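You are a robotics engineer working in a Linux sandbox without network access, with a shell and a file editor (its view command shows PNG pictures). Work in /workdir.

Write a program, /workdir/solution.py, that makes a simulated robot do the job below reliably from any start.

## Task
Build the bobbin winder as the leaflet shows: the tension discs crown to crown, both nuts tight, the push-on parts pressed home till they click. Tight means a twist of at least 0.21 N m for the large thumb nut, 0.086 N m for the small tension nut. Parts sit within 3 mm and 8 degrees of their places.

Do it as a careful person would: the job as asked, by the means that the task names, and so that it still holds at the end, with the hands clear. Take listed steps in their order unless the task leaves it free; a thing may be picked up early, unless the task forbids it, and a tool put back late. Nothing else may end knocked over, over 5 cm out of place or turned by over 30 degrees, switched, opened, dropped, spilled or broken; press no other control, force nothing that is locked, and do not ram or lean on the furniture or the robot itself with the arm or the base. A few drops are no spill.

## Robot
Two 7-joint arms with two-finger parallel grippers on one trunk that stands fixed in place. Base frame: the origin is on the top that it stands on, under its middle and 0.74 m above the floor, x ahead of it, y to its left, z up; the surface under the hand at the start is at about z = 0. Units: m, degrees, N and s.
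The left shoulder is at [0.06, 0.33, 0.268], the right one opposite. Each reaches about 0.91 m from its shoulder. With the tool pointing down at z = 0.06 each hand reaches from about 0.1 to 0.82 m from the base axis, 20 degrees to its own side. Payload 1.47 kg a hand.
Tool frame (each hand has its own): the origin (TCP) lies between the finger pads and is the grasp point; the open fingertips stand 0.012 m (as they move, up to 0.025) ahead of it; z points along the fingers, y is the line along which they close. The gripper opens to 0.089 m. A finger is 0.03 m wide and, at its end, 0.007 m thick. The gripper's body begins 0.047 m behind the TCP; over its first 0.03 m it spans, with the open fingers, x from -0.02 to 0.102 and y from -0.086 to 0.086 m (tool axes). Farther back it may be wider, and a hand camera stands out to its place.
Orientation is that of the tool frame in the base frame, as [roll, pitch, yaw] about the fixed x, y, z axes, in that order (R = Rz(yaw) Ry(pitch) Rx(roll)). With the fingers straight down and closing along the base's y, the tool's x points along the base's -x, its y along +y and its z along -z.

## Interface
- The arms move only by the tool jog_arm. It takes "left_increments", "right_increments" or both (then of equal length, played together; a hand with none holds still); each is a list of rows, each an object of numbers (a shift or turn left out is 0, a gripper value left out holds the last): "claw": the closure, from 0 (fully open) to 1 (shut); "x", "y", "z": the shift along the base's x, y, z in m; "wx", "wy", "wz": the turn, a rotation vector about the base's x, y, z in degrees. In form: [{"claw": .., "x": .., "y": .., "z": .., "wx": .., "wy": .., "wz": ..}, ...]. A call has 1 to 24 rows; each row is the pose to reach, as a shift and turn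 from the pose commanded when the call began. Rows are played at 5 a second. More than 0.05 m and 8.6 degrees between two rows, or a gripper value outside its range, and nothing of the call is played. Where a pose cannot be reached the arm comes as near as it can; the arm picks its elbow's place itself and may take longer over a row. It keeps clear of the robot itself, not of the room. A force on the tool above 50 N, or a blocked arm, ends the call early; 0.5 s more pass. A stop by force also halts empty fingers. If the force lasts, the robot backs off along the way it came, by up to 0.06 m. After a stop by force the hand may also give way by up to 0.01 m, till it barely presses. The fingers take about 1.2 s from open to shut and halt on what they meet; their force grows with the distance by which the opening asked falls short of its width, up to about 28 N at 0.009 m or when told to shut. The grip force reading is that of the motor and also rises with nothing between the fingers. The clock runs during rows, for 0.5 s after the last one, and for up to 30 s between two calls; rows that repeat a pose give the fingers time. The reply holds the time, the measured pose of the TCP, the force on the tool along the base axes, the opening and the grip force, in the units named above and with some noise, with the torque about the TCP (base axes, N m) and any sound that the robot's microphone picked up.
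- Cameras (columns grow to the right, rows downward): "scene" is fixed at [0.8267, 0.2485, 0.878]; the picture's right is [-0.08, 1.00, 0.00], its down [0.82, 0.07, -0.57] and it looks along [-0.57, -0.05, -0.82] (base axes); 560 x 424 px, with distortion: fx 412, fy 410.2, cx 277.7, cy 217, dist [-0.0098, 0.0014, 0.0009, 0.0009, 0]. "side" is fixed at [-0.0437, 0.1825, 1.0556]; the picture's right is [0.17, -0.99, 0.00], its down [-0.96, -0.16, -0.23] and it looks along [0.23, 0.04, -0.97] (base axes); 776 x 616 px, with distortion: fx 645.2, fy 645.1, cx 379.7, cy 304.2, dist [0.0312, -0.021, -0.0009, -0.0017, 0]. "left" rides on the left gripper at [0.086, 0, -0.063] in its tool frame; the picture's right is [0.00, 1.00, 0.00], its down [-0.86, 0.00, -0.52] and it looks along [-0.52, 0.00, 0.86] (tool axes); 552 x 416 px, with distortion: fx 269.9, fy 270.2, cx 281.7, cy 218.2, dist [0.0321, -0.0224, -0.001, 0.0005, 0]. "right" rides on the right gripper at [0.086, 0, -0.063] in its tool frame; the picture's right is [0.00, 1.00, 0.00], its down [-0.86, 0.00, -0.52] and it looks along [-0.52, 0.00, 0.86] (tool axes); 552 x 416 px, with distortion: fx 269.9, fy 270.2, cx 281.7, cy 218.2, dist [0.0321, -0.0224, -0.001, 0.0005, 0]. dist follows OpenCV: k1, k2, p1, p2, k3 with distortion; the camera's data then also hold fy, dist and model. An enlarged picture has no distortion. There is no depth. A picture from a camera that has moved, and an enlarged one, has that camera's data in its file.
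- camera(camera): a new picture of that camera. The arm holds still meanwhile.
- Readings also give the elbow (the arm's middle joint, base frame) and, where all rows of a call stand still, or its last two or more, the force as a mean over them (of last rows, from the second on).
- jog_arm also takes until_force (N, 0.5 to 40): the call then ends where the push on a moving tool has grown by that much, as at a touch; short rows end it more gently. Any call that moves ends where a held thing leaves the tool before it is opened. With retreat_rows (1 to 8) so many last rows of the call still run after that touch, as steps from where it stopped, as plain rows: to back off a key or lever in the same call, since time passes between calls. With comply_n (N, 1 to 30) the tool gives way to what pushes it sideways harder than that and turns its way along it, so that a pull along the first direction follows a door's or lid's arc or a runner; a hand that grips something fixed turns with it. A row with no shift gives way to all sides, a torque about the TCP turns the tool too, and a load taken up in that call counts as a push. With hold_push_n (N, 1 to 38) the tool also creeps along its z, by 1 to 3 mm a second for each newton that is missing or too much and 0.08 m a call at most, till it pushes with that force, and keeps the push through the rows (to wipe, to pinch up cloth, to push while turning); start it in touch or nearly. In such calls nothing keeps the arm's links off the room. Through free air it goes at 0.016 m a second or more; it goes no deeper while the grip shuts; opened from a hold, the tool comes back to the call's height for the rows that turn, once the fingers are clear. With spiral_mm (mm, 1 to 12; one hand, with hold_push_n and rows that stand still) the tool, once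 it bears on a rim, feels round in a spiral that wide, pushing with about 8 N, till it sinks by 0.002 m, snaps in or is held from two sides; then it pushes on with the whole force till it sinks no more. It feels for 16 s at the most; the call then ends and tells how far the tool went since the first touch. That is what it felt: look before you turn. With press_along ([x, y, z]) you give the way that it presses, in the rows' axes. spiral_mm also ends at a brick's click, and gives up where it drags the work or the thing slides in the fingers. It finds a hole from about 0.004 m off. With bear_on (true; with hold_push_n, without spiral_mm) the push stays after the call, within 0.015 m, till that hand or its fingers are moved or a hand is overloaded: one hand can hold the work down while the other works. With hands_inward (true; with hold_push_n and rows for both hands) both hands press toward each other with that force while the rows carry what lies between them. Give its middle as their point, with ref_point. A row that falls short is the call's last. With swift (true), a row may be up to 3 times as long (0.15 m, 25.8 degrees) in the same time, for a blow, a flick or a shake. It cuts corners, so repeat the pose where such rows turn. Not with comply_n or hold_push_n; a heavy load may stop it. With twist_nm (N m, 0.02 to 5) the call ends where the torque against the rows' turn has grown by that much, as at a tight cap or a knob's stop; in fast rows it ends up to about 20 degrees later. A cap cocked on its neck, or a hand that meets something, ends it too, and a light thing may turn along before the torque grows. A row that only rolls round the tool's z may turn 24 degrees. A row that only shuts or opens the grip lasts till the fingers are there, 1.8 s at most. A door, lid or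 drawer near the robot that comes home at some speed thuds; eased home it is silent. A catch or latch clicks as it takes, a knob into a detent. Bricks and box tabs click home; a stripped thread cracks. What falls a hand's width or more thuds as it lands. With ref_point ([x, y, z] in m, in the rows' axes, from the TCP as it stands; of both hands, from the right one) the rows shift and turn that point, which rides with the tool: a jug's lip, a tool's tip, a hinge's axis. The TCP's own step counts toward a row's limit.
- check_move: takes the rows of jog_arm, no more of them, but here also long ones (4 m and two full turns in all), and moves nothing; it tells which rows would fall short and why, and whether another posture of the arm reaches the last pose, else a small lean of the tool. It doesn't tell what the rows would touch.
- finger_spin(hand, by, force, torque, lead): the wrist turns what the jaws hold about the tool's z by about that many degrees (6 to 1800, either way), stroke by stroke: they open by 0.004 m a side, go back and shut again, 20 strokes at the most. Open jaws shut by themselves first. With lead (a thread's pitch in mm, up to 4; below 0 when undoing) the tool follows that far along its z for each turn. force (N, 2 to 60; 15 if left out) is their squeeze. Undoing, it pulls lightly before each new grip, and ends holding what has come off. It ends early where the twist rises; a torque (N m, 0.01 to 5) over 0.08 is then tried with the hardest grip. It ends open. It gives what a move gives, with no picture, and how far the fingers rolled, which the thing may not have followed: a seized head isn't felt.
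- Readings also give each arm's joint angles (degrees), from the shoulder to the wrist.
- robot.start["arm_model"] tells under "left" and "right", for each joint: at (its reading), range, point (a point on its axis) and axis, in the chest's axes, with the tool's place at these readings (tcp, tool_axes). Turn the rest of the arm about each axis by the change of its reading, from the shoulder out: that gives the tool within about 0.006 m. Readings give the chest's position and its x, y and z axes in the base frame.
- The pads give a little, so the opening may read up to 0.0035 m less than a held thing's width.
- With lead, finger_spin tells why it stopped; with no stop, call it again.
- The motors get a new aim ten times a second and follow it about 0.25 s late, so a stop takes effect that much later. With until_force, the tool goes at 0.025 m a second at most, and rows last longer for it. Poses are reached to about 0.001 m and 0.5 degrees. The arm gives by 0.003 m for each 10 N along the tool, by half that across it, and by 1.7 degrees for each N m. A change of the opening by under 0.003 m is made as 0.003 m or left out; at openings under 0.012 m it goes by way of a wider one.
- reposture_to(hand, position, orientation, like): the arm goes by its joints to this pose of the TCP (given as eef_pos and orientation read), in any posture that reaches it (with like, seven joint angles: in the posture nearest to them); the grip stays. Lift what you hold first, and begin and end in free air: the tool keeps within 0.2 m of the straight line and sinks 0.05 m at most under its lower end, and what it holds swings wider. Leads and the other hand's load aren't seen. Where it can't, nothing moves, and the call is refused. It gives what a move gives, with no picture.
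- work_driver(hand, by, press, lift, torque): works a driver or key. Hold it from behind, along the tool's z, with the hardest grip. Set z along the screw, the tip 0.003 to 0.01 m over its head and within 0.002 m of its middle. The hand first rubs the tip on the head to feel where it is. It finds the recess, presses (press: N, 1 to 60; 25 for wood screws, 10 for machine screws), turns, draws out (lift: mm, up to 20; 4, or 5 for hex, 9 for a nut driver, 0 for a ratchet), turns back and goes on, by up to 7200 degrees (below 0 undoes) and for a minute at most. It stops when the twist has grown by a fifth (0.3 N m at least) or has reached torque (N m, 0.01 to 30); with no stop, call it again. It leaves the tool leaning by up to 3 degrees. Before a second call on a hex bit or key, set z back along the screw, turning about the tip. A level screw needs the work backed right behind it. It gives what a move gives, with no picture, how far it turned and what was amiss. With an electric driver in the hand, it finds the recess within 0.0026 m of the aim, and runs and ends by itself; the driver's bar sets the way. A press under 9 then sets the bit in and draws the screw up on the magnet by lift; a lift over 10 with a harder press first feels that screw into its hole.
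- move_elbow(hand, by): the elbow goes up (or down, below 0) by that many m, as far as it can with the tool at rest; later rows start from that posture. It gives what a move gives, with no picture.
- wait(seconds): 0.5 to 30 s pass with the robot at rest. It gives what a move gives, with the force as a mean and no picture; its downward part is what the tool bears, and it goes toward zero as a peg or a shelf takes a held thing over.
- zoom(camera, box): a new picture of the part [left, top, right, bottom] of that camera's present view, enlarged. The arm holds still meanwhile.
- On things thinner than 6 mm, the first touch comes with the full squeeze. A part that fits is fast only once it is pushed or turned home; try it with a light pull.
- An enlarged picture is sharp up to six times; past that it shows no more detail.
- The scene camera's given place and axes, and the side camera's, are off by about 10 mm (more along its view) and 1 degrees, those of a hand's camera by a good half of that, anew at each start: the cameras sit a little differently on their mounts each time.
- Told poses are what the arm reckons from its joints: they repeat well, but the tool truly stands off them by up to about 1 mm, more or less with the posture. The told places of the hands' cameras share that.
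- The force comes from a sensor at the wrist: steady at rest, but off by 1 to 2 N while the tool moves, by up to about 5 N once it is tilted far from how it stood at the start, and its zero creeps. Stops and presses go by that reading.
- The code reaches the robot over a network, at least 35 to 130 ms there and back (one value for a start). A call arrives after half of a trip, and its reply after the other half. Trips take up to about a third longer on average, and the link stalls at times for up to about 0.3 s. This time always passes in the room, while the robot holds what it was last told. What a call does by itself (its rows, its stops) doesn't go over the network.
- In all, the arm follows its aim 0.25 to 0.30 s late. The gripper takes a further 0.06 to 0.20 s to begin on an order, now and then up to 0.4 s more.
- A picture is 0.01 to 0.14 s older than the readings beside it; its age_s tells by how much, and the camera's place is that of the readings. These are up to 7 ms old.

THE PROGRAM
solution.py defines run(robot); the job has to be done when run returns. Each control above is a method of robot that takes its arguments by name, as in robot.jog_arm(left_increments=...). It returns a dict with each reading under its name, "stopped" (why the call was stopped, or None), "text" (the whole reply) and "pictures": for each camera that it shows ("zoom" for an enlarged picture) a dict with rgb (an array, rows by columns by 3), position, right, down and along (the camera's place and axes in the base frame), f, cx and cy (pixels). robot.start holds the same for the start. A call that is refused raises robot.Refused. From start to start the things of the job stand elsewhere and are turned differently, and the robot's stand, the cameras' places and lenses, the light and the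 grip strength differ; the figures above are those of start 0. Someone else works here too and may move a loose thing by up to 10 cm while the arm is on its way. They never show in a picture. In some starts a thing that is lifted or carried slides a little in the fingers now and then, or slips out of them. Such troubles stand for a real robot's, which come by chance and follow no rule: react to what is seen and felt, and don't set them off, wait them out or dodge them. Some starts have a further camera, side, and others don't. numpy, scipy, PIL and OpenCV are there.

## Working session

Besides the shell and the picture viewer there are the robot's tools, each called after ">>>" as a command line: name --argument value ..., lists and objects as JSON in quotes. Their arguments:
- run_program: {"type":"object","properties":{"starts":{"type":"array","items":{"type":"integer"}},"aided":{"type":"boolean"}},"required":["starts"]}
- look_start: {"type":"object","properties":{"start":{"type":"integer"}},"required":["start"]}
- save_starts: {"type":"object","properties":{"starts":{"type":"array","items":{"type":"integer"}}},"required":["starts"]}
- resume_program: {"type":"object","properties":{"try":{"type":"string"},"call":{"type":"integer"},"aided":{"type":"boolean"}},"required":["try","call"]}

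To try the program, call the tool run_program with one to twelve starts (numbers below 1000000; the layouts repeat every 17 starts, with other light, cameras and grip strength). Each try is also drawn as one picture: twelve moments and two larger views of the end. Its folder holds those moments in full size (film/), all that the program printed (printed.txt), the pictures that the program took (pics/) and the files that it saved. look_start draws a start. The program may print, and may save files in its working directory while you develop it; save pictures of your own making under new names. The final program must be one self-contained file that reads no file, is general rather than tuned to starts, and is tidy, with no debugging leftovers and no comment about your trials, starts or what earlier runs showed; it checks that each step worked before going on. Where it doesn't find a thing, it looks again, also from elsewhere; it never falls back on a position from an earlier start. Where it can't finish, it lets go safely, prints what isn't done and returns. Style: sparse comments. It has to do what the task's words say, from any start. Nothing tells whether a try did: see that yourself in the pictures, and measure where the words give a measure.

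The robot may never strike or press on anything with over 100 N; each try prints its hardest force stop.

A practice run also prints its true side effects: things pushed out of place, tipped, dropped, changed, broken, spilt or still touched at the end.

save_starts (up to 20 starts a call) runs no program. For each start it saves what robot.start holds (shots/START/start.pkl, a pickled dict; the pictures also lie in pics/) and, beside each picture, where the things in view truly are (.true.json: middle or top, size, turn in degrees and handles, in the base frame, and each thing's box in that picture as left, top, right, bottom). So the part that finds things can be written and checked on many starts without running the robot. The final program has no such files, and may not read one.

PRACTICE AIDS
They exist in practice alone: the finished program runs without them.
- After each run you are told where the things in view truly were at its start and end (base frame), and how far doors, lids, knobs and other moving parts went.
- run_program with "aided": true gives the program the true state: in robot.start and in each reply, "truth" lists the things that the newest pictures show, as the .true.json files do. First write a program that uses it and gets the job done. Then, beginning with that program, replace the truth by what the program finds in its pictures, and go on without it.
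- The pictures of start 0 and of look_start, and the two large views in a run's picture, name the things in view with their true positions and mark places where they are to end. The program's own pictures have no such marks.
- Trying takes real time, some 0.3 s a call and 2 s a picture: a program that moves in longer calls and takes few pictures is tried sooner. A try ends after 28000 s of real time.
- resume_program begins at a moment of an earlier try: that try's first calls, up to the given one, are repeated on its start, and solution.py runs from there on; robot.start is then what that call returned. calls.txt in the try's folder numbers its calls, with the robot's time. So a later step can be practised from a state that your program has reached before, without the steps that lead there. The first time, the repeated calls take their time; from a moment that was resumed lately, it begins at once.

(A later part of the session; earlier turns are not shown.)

>>> run_program --starts '[0,1,2,3,4,5,6,7]' --aided true

```text
start 0: the program ran to its end; ended at 1145 s after 749 calls; force stops 0; side effects: bw pin is still touched; picture: runs/018_start0/film.png
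truly, at the start (base frame, m): axle bush middle [0.32, 0.433, 0.012], turned 97.0 degrees; drive wheel middle [0.618, 0.34, 0.013], turned 71.0 degrees; flat washer middle [0.17, 0.057, 0.021], turned -135.0 degrees; bobbin spindle middle [0.436, 0.312, 0.018], turned 147.0 degrees; steel bobbin middle [0.408, 0.418, 0.006], turned -159.0 degrees; tension disc middle [0.131, 0.018, 0.022], turned -135.0 degrees; tension disc middle [0.092, -0.021, 0.022], turned -135.0 degrees; tension spring middle [0.19, -0.014, 0.018], turned -65.0 degrees; felt pad middle [0.209, 0.018, 0.022], turned -135.0 degrees; mint thread spool middle [0.039, -0.155, 0.028], turned 16.0 degrees; large thumb nut middle [0.251, 0.348, 0.008], turned -65.0 degrees; crank knob middle [0.495, 0.156, 0.01], turned -21.0 degrees; rubber tyre middle [0.131, -0.06, 0.024], turned -135.0 degrees; small tension nut middle [0.507, 0.491, 0.006], turned 167.0 degrees; guide post middle [0.308, 0.027, 0.007], turned -25.0 degrees; spool pin middle [0.247, -0.021, 0.047], turned -135.0 degrees
truly, at the end (base frame, m): axle bush middle [0.378, 0.215, 0.03], turned 23.0 degrees; drive wheel middle [0.378, 0.215, 0.031], turned -134.0 degrees; flat washer middle [0.379, 0.215, 0.043], turned -120.0 degrees; bobbin spindle middle [0.329, 0.167, 0.034], turned 103.0 degrees; steel bobbin middle [0.329, 0.167, 0.044], turned 126.0 degrees; tension disc middle [0.27, 0.152, 0.026], turned -105.0 degrees; tension disc middle [0.269, 0.152, 0.03], turned -135.0 degrees; tension spring middle [0.27, 0.152, 0.039], turned -8.0 degrees; felt pad middle [0.209, 0.018, 0.022], turned -135.0 degrees; mint thread spool middle [0.039, -0.155, 0.028], turned 16.0 degrees; large thumb nut middle [0.378, 0.216,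 0.052], turned -119.0 degrees; crank knob middle [0.349, 0.184, 0.045], turned 40.0 degrees; rubber tyre middle [0.329, 0.167, 0.022], turned -120.0 degrees; small tension nut middle [0.269, 0.152, 0.052], turned 41.0 degrees; guide post middle [0.317, 0.105, 0.025], turned -9.0 degrees; spool pin middle [0.271, 0.079, 0.115], turned -152.0 degrees
MISHAP 155.6 the spindle is not where it was
Stopped: the spool pin can be neither put on nor put down. Not done: spool pin, felt, spool, stopper
The hands could not be cleared: the spool pin can be neither put on nor put down.
t 1145.0 cpu 105

start 1: the program ran to its end; ended at 1619 s after 1045 calls; force stops 0; side effects: none; picture: runs/018_start1/film.png
truly, at the start (base frame, m): axle bush middle [0.351, 0.41, 0.012], turned 74.0 degrees; drive wheel middle [0.566, 0.261, 0.013], turned -118.0 degrees; flat washer middle [0.17, 0.057, 0.021], turned -135.0 degrees; bobbin spindle middle [0.567, 0.488, 0.018], turned -50.0 degrees; steel bobbin middle [0.394, 0.006, 0.006], turned 11.0 degrees; tension disc middle [0.131, 0.018, 0.022], turned -135.0 degrees; tension disc middle [0.092, -0.021, 0.022], turned -135.0 degrees; tension spring middle [0.154, -0.026, 0.019], turned -145.0 degrees; felt pad middle [0.209, 0.018, 0.022], turned -135.0 degrees; mint thread spool middle [0.492, 0.124, 0.028], turned -96.0 degrees; large thumb nut middle [0.335, 0.293, 0.008], turned -168.0 degrees; crank knob middle [0.324, 0.49, 0.01], turned 124.0 degrees; rubber tyre middle [0.131, -0.06, 0.024], turned -135.0 degrees; small tension nut middle [0.352, 0.348, 0.006], turned -11.0 degrees; guide post middle [-0.02, 0.137, 0.007], turned -162.0 degrees; spool pin middle [0.247, -0.021, 0.047], turned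 -135.0 degrees
truly, at the end (base frame, m): axle bush middle [0.378, 0.216, 0.03], turned 28.0 degrees; drive wheel middle [0.378, 0.216, 0.031], turned -132.0 degrees; flat washer middle [0.379, 0.216, 0.043], turned -108.0 degrees; bobbin spindle middle [0.329, 0.167, 0.034], turned 63.0 degrees; steel bobbin middle [0.33, 0.167, 0.044], turned 11.0 degrees; tension disc middle [0.269, 0.152, 0.026], turned -108.0 degrees; tension disc middle [0.269, 0.152, 0.03], turned -138.0 degrees; tension spring middle [0.27, 0.153, 0.039], turned -73.0 degrees; felt pad middle [0.263, 0.083, 0.022], turned -121.0 degrees; mint thread spool middle [0.263, 0.084, 0.052], turned -98.0 degrees; large thumb nut middle [0.378, 0.216, 0.052], turned 167.0 degrees; crank knob middle [0.35, 0.184, 0.045], turned 49.0 degrees; rubber tyre middle [0.329, 0.167, 0.022], turned -45.0 degrees; small tension nut middle [0.269, 0.152, 0.052], turned 173.0 degrees; guide post middle [0.317, 0.105, 0.025], turned 2.0 degrees; spool pin middle [0.263, 0.083, 0.047], turned -121.0 degrees
MISHAP 173.9 the spindle slipped out of the fingers
MISHAP 334.0 the spindle slipped out of the fingers
The bobbin winder is built.
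t 1618.6 cpu 204

start 2: the program ran to its end; ended at 954 s after 632 calls; force stops 0; side effects: bw guide is still touched; picture: runs/018_start2/film.png
truly, at the start (base frame, m): axle bush middle [0.324, 0.274, 0.012], turned -140.0 degrees; drive wheel middle [0.463, 0.489, 0.013], turned 48.0 degrees; flat washer middle [0.17, 0.057, 0.021], turned -135.0 degrees; bobbin spindle middle [0.397, 0.308, 0.018], turned -60.0 degrees; steel bobbin middle [0.445, 0.179, 0.006], turned 146.0 degrees; tension disc middle [0.131, 0.018, 0.022], turned -135.0 degrees; tension disc middle [0.092, -0.021, 0.022], turned -135.0 degrees; tension spring middle [0.166, -0.01, 0.019], turned -153.0 degrees; felt pad middle [0.209, 0.018, 0.022], turned -135.0 degrees; mint thread spool middle [0.106, 0.188, 0.028], turned -52.0 degrees; large thumb nut middle [0.259, 0.266, 0.008], turned 44.0 degrees; crank knob middle [0.458, 0.26, 0.01], turned -78.0 degrees; rubber tyre middle [0.131, -0.06, 0.024], turned -135.0 degrees; small tension nut middle [0.558, 0.156, 0.006], turned -51.0 degrees; guide post middle [0.052, -0.124, 0.007], turned 85.0 degrees; spool pin middle [0.247, -0.021, 0.047], turned -135.0 degrees
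truly, at the end (base frame, m): axle bush middle [0.378, 0.216, 0.03], turned -156.0 degrees; drive wheel middle [0.378, 0.216, 0.031], turned -136.0 degrees; flat washer middle [0.378, 0.216, 0.043], turned -45.0 degrees; bobbin spindle middle [0.33, 0.166, 0.034], turned -92.0 degrees; steel bobbin middle [0.329, 0.167, 0.044], turned 129.0 degrees; tension disc middle [0.27, 0.152, 0.026], turned -112.0 degrees; tension disc middle [0.269, 0.152, 0.03], turned -142.0 degrees; tension spring middle [0.27, 0.151, 0.039], turned -149.0 degrees; felt pad middle [0.209, 0.018, 0.022], turned -135.0 degrees; mint thread spool middle [0.106, 0.188, 0.028], turned -52.0 degrees; large thumb nut middle [0.378, 0.216, 0.052], turned 53.0 degrees; crank knob middle [0.348, 0.186, 0.045], turned -137.0 degrees; rubber tyre middle [0.33, 0.166, 0.022], turned -48.0 degrees; small tension nut middle [0.269, 0.152, 0.052], turned -136.0 degrees; guide post middle [0.052, -0.123, 0.076], turned 177.0 degrees; spool pin middle [0.247, -0.021, 0.047], turned -135.0 degrees
Stopped: the guide post can be neither put on nor put down. Not done: guide post, spool pin, felt, spool, stopper
The hands could not be cleared: the guide post can be neither put on nor put down.
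t 953.7 cpu 98

start 3: the program ran to its end; ended at 1226 s after 892 calls; force stops 0; side effects: none; picture: runs/018_start3/film.png
truly, at the start (base frame, m): axle bush middle [0.417, 0.122, 0.012], turned 162.0 degrees; drive wheel middle [0.417, 0.393, 0.013], turned -12.0 degrees; flat washer middle [0.28, 0.01, 0.021], turned -90.0 degrees; bobbin spindle middle [0.445, 0.254, 0.018], turned 60.0 degrees; steel bobbin middle [0.501, 0.179, 0.006], turned -55.0 degrees; tension disc middle [0.28, -0.045, 0.022], turned -90.0 degrees; tension disc middle [0.28, -0.1, 0.022], turned -90.0 degrees; tension spring middle [0.324, -0.058, 0.019], turned -79.0 degrees; felt pad middle [0.335, 0.01, 0.022], turned -90.0 degrees; mint thread spool middle [0.489, 0.089, 0.028], turned 119.0 degrees; large thumb nut middle [0.281, 0.552, 0.008], turned -81.0 degrees; crank knob middle [0.174, 0.341, 0.01], turned -138.0 degrees; rubber tyre middle [0.335, -0.1, 0.024], turned -90.0 degrees; small tension nut middle [0.322, 0.416, 0.006], turned -7.0 degrees; guide post middle [0.459, -0.041, 0.007], turned 17.0 degrees; spool pin middle [0.39, 0.01, 0.047], turned -90.0 degrees
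truly, at the end (base frame, m): axle bush middle [0.315, 0.27, 0.03], turned -151.0 degrees; drive wheel middle [0.314, 0.27, 0.031], turned -89.0 degrees; flat washer middle [0.314, 0.27, 0.043], turned -76.0 degrees; bobbin spindle middle [0.315, 0.201, 0.034], turned 57.0 degrees; steel bobbin middle [0.315, 0.201, 0.044], turned -54.0 degrees; tension disc middle [0.283, 0.148, 0.026], turned -91.0 degrees; tension disc middle [0.283, 0.148, 0.03], turned -105.0 degrees; tension spring middle [0.283, 0.148, 0.039], turned -35.0 degrees; felt pad middle [0.325, 0.095, 0.022], turned -91.0 degrees; mint thread spool middle [0.324, 0.095, 0.052], turned 119.0 degrees; large thumb nut middle [0.315, 0.27, 0.052], turned -70.0 degrees; crank knob middle [0.315, 0.228, 0.045], turned -88.0 degrees; rubber tyre middle [0.315, 0.201, 0.022], turned -14.0 degrees; small tension nut middle [0.283, 0.148, 0.052], turned 99.0 degrees; guide post middle [0.35, 0.148, 0.025], turned -157.0 degrees; spool pin middle [0.325, 0.095, 0.047], turned -90.0 degrees
MISHAP 678.9 the upper disc is not where it was
The bobbin winder is built.
t 1226.4 cpu 99

start 4: the program ran to its end; ended at 683 s after 647 calls; force stops 0; side effects: bw wheel is still touched; picture: runs/018_start4/film.png
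truly, at the start (base frame, m): axle bush middle [0.188, 0.417, 0.012], turned -44.0 degrees; drive wheel middle [0.237, 0.133, 0.013], turned 10.0 degrees; flat washer middle [0.08, -0.04, 0.021], turned -90.0 degrees; steel bobbin middle [0.239, 0.412, 0.006], turned -69.0 degrees; tension disc middle [0.08, -0.095, 0.022], turned -90.0 degrees; tension disc middle [0.08, -0.15, 0.022], turned -90.0 degrees; tension spring middle [0.161, -0.103, 0.019], turned -89.0 degrees; felt pad middle [0.135, -0.04, 0.022], turned -90.0 degrees; mint thread spool middle [0.29, -0.027, 0.028], turned -35.0 degrees; large thumb nut middle [-0.029, 0.277, 0.008], turned 19.0 degrees; crank knob middle [0.074, 0.455, 0.01], turned -31.0 degrees; rubber tyre middle [0.135, -0.15, 0.024], turned -90.0 degrees; small tension nut middle [0.261, 0.302, 0.006], turned -55.0 degrees; guide post middle [-0.048, -0.14, 0.007], turned 50.0 degrees; spool pin middle [0.19, -0.04, 0.047], turned -90.0 degrees; spool stopper middle [0.19, -0.15, 0.027], turned -90.0 degrees
truly, at the end (base frame, m): axle bush middle [0.115, 0.22, 0.03], turned -113.0 degrees; drive wheel middle [0.117, 0.218, 0.048], turned -93.0 degrees; flat washer middle [0.08, -0.04, 0.021], turned -90.0 degrees; bobbin spindle middle [0.115, 0.15, 0.034], turned -173.0 degrees; steel bobbin middle [0.115, 0.15, 0.044], turned -174.0 degrees; tension disc middle [0.08, -0.095, 0.022], turned -90.0 degrees; tension disc middle [0.08, -0.15, 0.022], turned -90.0 degrees; tension spring middle [0.161, -0.103, 0.019], turned -89.0 degrees; felt pad middle [0.135, -0.04, 0.022], turned -90.0 degrees; mint thread spool middle [0.29, -0.027, 0.028], turned -35.0 degrees; large thumb nut middle [-0.029, 0.277, 0.008], turned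 19.0 degrees; crank knob middle [0.074, 0.455, 0.01], turned -31.0 degrees; rubber tyre middle [0.115, 0.15, 0.022], turned -13.0 degrees; small tension nut middle [0.261, 0.302, 0.006], turned -55.0 degrees; guide post middle [-0.048, -0.14, 0.007], turned 50.0 degrees; spool pin middle [0.19, -0.04, 0.047], turned -90.0 degrees
MISHAP 408.9 the wheel would not go on
MISHAP 434.4 the wheel would not go on
MISHAP 463.1 the wheel would not go on
MISHAP 488.9 the wheel would not go on
MISHAP 514.5 the wheel would not go on
MISHAP 539.6 the wheel would not go on
MISHAP 555.7 the wheel would not go on
MISHAP 631.7 the wheel is not in its place
MISHAP 657.3 the wheel is not where it was
MISHAP 673.5 the wheel is out of reach
MISHAP 678.5 the wheel is not where it was
Stopped: the wheel is not where it was. Not done: wheel, washer, large nut, knob, lower disc, upper disc, spring, small nut, guide post, spool pin, felt, spool, stopper
t 682.6 cpu 101

start 5: the program ran to its end; ended at 591 s after 422 calls; force stops 0; side effects: none; picture: runs/018_start5/film.png
truly, at the start (base frame, m): axle bush middle [0.309, 0.042, 0.012], turned 23.0 degrees; drive wheel middle [0.6, 0.196, 0.013], turned 27.0 degrees; flat washer middle [0.099, -0.014, 0.021], turned -135.0 degrees; bobbin spindle middle [0.442, 0.272, 0.018], turned 64.0 degrees; steel bobbin middle [0.351, 0.018, 0.006], turned 87.0 degrees; tension disc middle [0.06, -0.053, 0.022], turned -135.0 degrees; tension disc middle [0.021, -0.092, 0.022], turned -135.0 degrees; tension spring middle [0.116, -0.1, 0.019], turned -142.0 degrees; felt pad middle [0.138, -0.053, 0.022], turned -135.0 degrees; mint thread spool middle [0.153, -0.204, 0.028], turned 37.0 degrees; large thumb nut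 middle [0.143, 0.116, 0.008], turned -144.0 degrees; crank knob middle [0.192, 0.329, 0.01], turned 162.0 degrees; rubber tyre middle [0.06, -0.131, 0.024], turned -135.0 degrees; small tension nut middle [0.354, 0.302, 0.006], turned 72.0 degrees; guide post middle [-0.047, -0.106, 0.007], turned -49.0 degrees; spool pin middle [0.177, -0.092, 0.047], turned -135.0 degrees
truly, at the end (base frame, m): axle bush middle [0.308, 0.145, 0.03], turned 22.0 degrees; drive wheel middle [0.308, 0.145, 0.031], turned -138.0 degrees; flat washer middle [0.099, -0.014, 0.021], turned -135.0 degrees; bobbin spindle middle [0.259, 0.096, 0.034], turned -16.0 degrees; steel bobbin middle [0.259, 0.096, 0.044], turned 71.0 degrees; tension disc middle [0.06, -0.053, 0.022], turned -135.0 degrees; tension disc middle [0.021, -0.092, 0.022], turned -135.0 degrees; tension spring middle [0.116, -0.1, 0.019], turned -142.0 degrees; felt pad middle [0.138, -0.053, 0.022], turned -135.0 degrees; mint thread spool middle [0.153, -0.204, 0.028], turned 37.0 degrees; large thumb nut middle [0.143, 0.116, 0.008], turned -144.0 degrees; crank knob middle [0.192, 0.329, 0.01], turned 162.0 degrees; rubber tyre middle [0.259, 0.096, 0.022], turned -62.0 degrees; small tension nut middle [0.354, 0.302, 0.006], turned 72.0 degrees; guide post middle [-0.047, -0.106, 0.007], turned -49.0 degrees; spool pin middle [0.177, -0.092, 0.047], turned -135.0 degrees
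MISHAP 297.5 the fingers missed the wheel
MISHAP 367.9 the washer is out of reach
MISHAP 386.9 the washer is out of reach
MISHAP 405.4 the washer is out of reach
MISHAP 423.9 the washer is out of reach
MISHAP 442.0 the washer is out of reach
MISHAP 460.1 the washer is out of reach
MISHAP 478.2 the washer is out of reach
MISHAP 496.2 the washer is out of reach
MISHAP 514.6 the washer is out of reach
MISHAP 533.4 the washer is out of reach
MISHAP 552.2 the washer is out of reach
MISHAP 571.0 the washer is out of reach
Stopped: the washer is out of reach. Not done: washer, large nut, knob, lower disc, upper disc, spring, small nut, guide post, spool pin, felt, spool, stopper
t 590.9 cpu 218

start 6: the program ran to its end; ended at 1411 s after 960 calls; force stops 0; side effects: none; picture: runs/018_start6/film.png
truly, at the start (base frame, m): axle bush middle [0.399, 0.599, 0.012], turned -72.0 degrees; drive wheel middle [0.414, 0.415, 0.013], turned 57.0 degrees; flat washer middle [0.28, 0.01, 0.021], turned -90.0 degrees; bobbin spindle middle [0.45, 0.198, 0.018], turned -92.0 degrees; steel bobbin middle [0.227, 0.256, 0.006], turned 124.0 degrees; tension disc middle [0.28, -0.045, 0.022], turned -90.0 degrees; tension disc middle [0.28, -0.1, 0.022], turned -90.0 degrees; tension spring middle [0.341, -0.062, 0.019], turned -98.0 degrees; felt pad middle [0.335, 0.01, 0.022], turned -90.0 degrees; mint thread spool middle [0.131, 0.095, 0.028], turned 139.0 degrees; large thumb nut middle [0.198, 0.176, 0.008], turned -39.0 degrees; crank knob middle [0.263, 0.375, 0.01], turned -100.0 degrees; rubber tyre middle [0.335, -0.1, 0.024], turned -90.0 degrees; small tension nut middle [0.255, 0.488, 0.006], turned -124.0 degrees; guide post middle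 [0.213, 0.12, 0.007], turned 79.0 degrees; spool pin middle [0.39, 0.01, 0.047], turned -90.0 degrees
truly, at the end (base frame, m): axle bush middle [0.315, 0.27, 0.03], turned -92.0 degrees; drive wheel middle [0.314, 0.27, 0.031], turned -92.0 degrees; flat washer middle [0.315, 0.27, 0.043], turned -47.0 degrees; bobbin spindle middle [0.315, 0.2, 0.034], turned -119.0 degrees; steel bobbin middle [0.315, 0.2, 0.044], turned 98.0 degrees; tension disc middle [0.283, 0.148, 0.026], turned -62.0 degrees; tension disc middle [0.283, 0.148, 0.03], turned -68.0 degrees; tension spring middle [0.284, 0.147, 0.039], turned -60.0 degrees; felt pad middle [0.328, 0.095, 0.022], turned -79.0 degrees; mint thread spool middle [0.329, 0.095, 0.052], turned 158.0 degrees; large thumb nut middle [0.315, 0.27, 0.052], turned -30.0 degrees; crank knob middle [0.313, 0.228, 0.044], turned -96.0 degrees; rubber tyre middle [0.315, 0.2, 0.022], turned -15.0 degrees; small tension nut middle [0.283, 0.148, 0.052], turned 42.0 degrees; guide post middle [0.35, 0.148, 0.025], turned -40.0 degrees; spool pin middle [0.328, 0.095, 0.047], turned -81.0 degrees
MISHAP 424.1 the fingers missed the large nut
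MISHAP 726.1 the knob is not in its place
MISHAP 1322.4 the spool would not go on
MISHAP 1338.7 the spool would not go on
The bobbin winder is built.
t 1411.0 cpu 117

start 7: the program ran to its end; ended at 646 s after 461 calls; force stops 0; side effects: none; picture: runs/018_start7/film.png
truly, at the start (base frame, m): axle bush middle [0.403, 0.252, 0.012], turned -151.0 degrees; drive wheel middle [0.463, 0.122, 0.013], turned -131.0 degrees; flat washer middle [0.099, -0.014, 0.021], turned -135.0 degrees; bobbin spindle middle [0.529, 0.236, 0.018], turned -18.0 degrees; steel bobbin middle [0.253, 0.343, 0.006], turned 60.0 degrees; tension disc middle [0.06, -0.053, 0.022], turned -135.0 degrees; tension disc middle [0.021, -0.092, 0.022], turned -135.0 degrees; tension spring middle [0.104, -0.115, 0.019], turned -135.0 degrees; felt pad middle [0.138, -0.053, 0.022], turned -135.0 degrees; mint thread spool middle [0.36, 0.02, 0.028], turned -54.0 degrees; large thumb nut middle [0.173, 0.192, 0.008], turned -120.0 degrees; crank knob middle [0.32, 0.408, 0.01], turned -179.0 degrees; rubber tyre middle [0.06, -0.131, 0.024], turned -135.0 degrees; small tension nut middle [0.249, 0.28, 0.006], turned 141.0 degrees; guide post middle [0.017, 0.124, 0.007], turned -21.0 degrees; spool pin middle [0.177, -0.092, 0.047], turned -135.0 degrees
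truly, at the end (base frame, m): axle bush middle [0.307, 0.145, 0.03], turned -150.0 degrees; drive wheel middle [0.307, 0.145, 0.031], turned -135.0 degrees; flat washer middle [0.099, -0.014, 0.021], turned -135.0 degrees; bobbin spindle middle [0.258, 0.096, 0.034], turned -88.0 degrees; steel bobbin middle [0.258, 0.096, 0.044], turned -16.0 degrees; tension disc middle [0.06, -0.053, 0.022], turned -135.0 degrees; tension disc middle [0.021, -0.092, 0.022], turned -135.0 degrees; tension spring middle [0.104, -0.115, 0.019], turned -135.0 degrees; felt pad middle [0.138, -0.053, 0.022], turned -135.0 degrees; mint thread spool middle [0.36, 0.02, 0.028], turned -54.0 degrees; large thumb nut middle [0.173, 0.192, 0.008], turned -120.0 degrees; crank knob middle [0.32, 0.408, 0.01], turned -179.0 degrees; rubber tyre middle [0.258, 0.096, 0.022], turned -57.0 degrees; small tension nut middle [0.249, 0.28, 0.006], turned 141.0 degrees; guide post middle [0.017, 0.124, 0.007], turned -21.0 degrees; spool pin middle [0.177, -0.092, 0.047], turned -135.0 degrees
MISHAP 317.4 the washer is out of reach
MISHAP 340.8 the washer is out of reach
MISHAP 369.9 the washer is out of reach
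MISHAP 398.1 the washer is out of reach
MISHAP 426.1 the washer is out of reach
MISHAP 454.1 the washer is out of reach
MISHAP 482.4 the washer is out of reach
MISHAP 507.9 the washer is out of reach
MISHAP 536.9 the washer is out of reach
MISHAP 566.5 the washer is out of reach
MISHAP 595.8 the washer is out of reach
MISHAP 624.9 the washer is out of reach
Stopped: the washer is out of reach. Not done: washer, large nut, knob, lower disc, upper disc, spring, small nut, guide post, spool pin, felt, spool, stopper
t 645.8 cpu 253
```

```bash
cd /workdir; wc -l src/*.py; ls runs | tail -20
```

```text
    81 src/00_head.py
   321 src/10_vision.py
   428 src/20_arm.py
   126 src/30_kit.py
   176 src/40_find.py
   278 src/45_parts.py
   250 src/50_pick.py
   320 src/60_job.py
  1980 total
010_start9
011_start3
011_start7
012_start7
013_start7
014_start3
015_start3
016_start7
017_start0
017_start1
017_start2
017_start3
018_start0
018_start1
018_start2
018_start3
018_start4
018_start5
018_start6
018_start7
```

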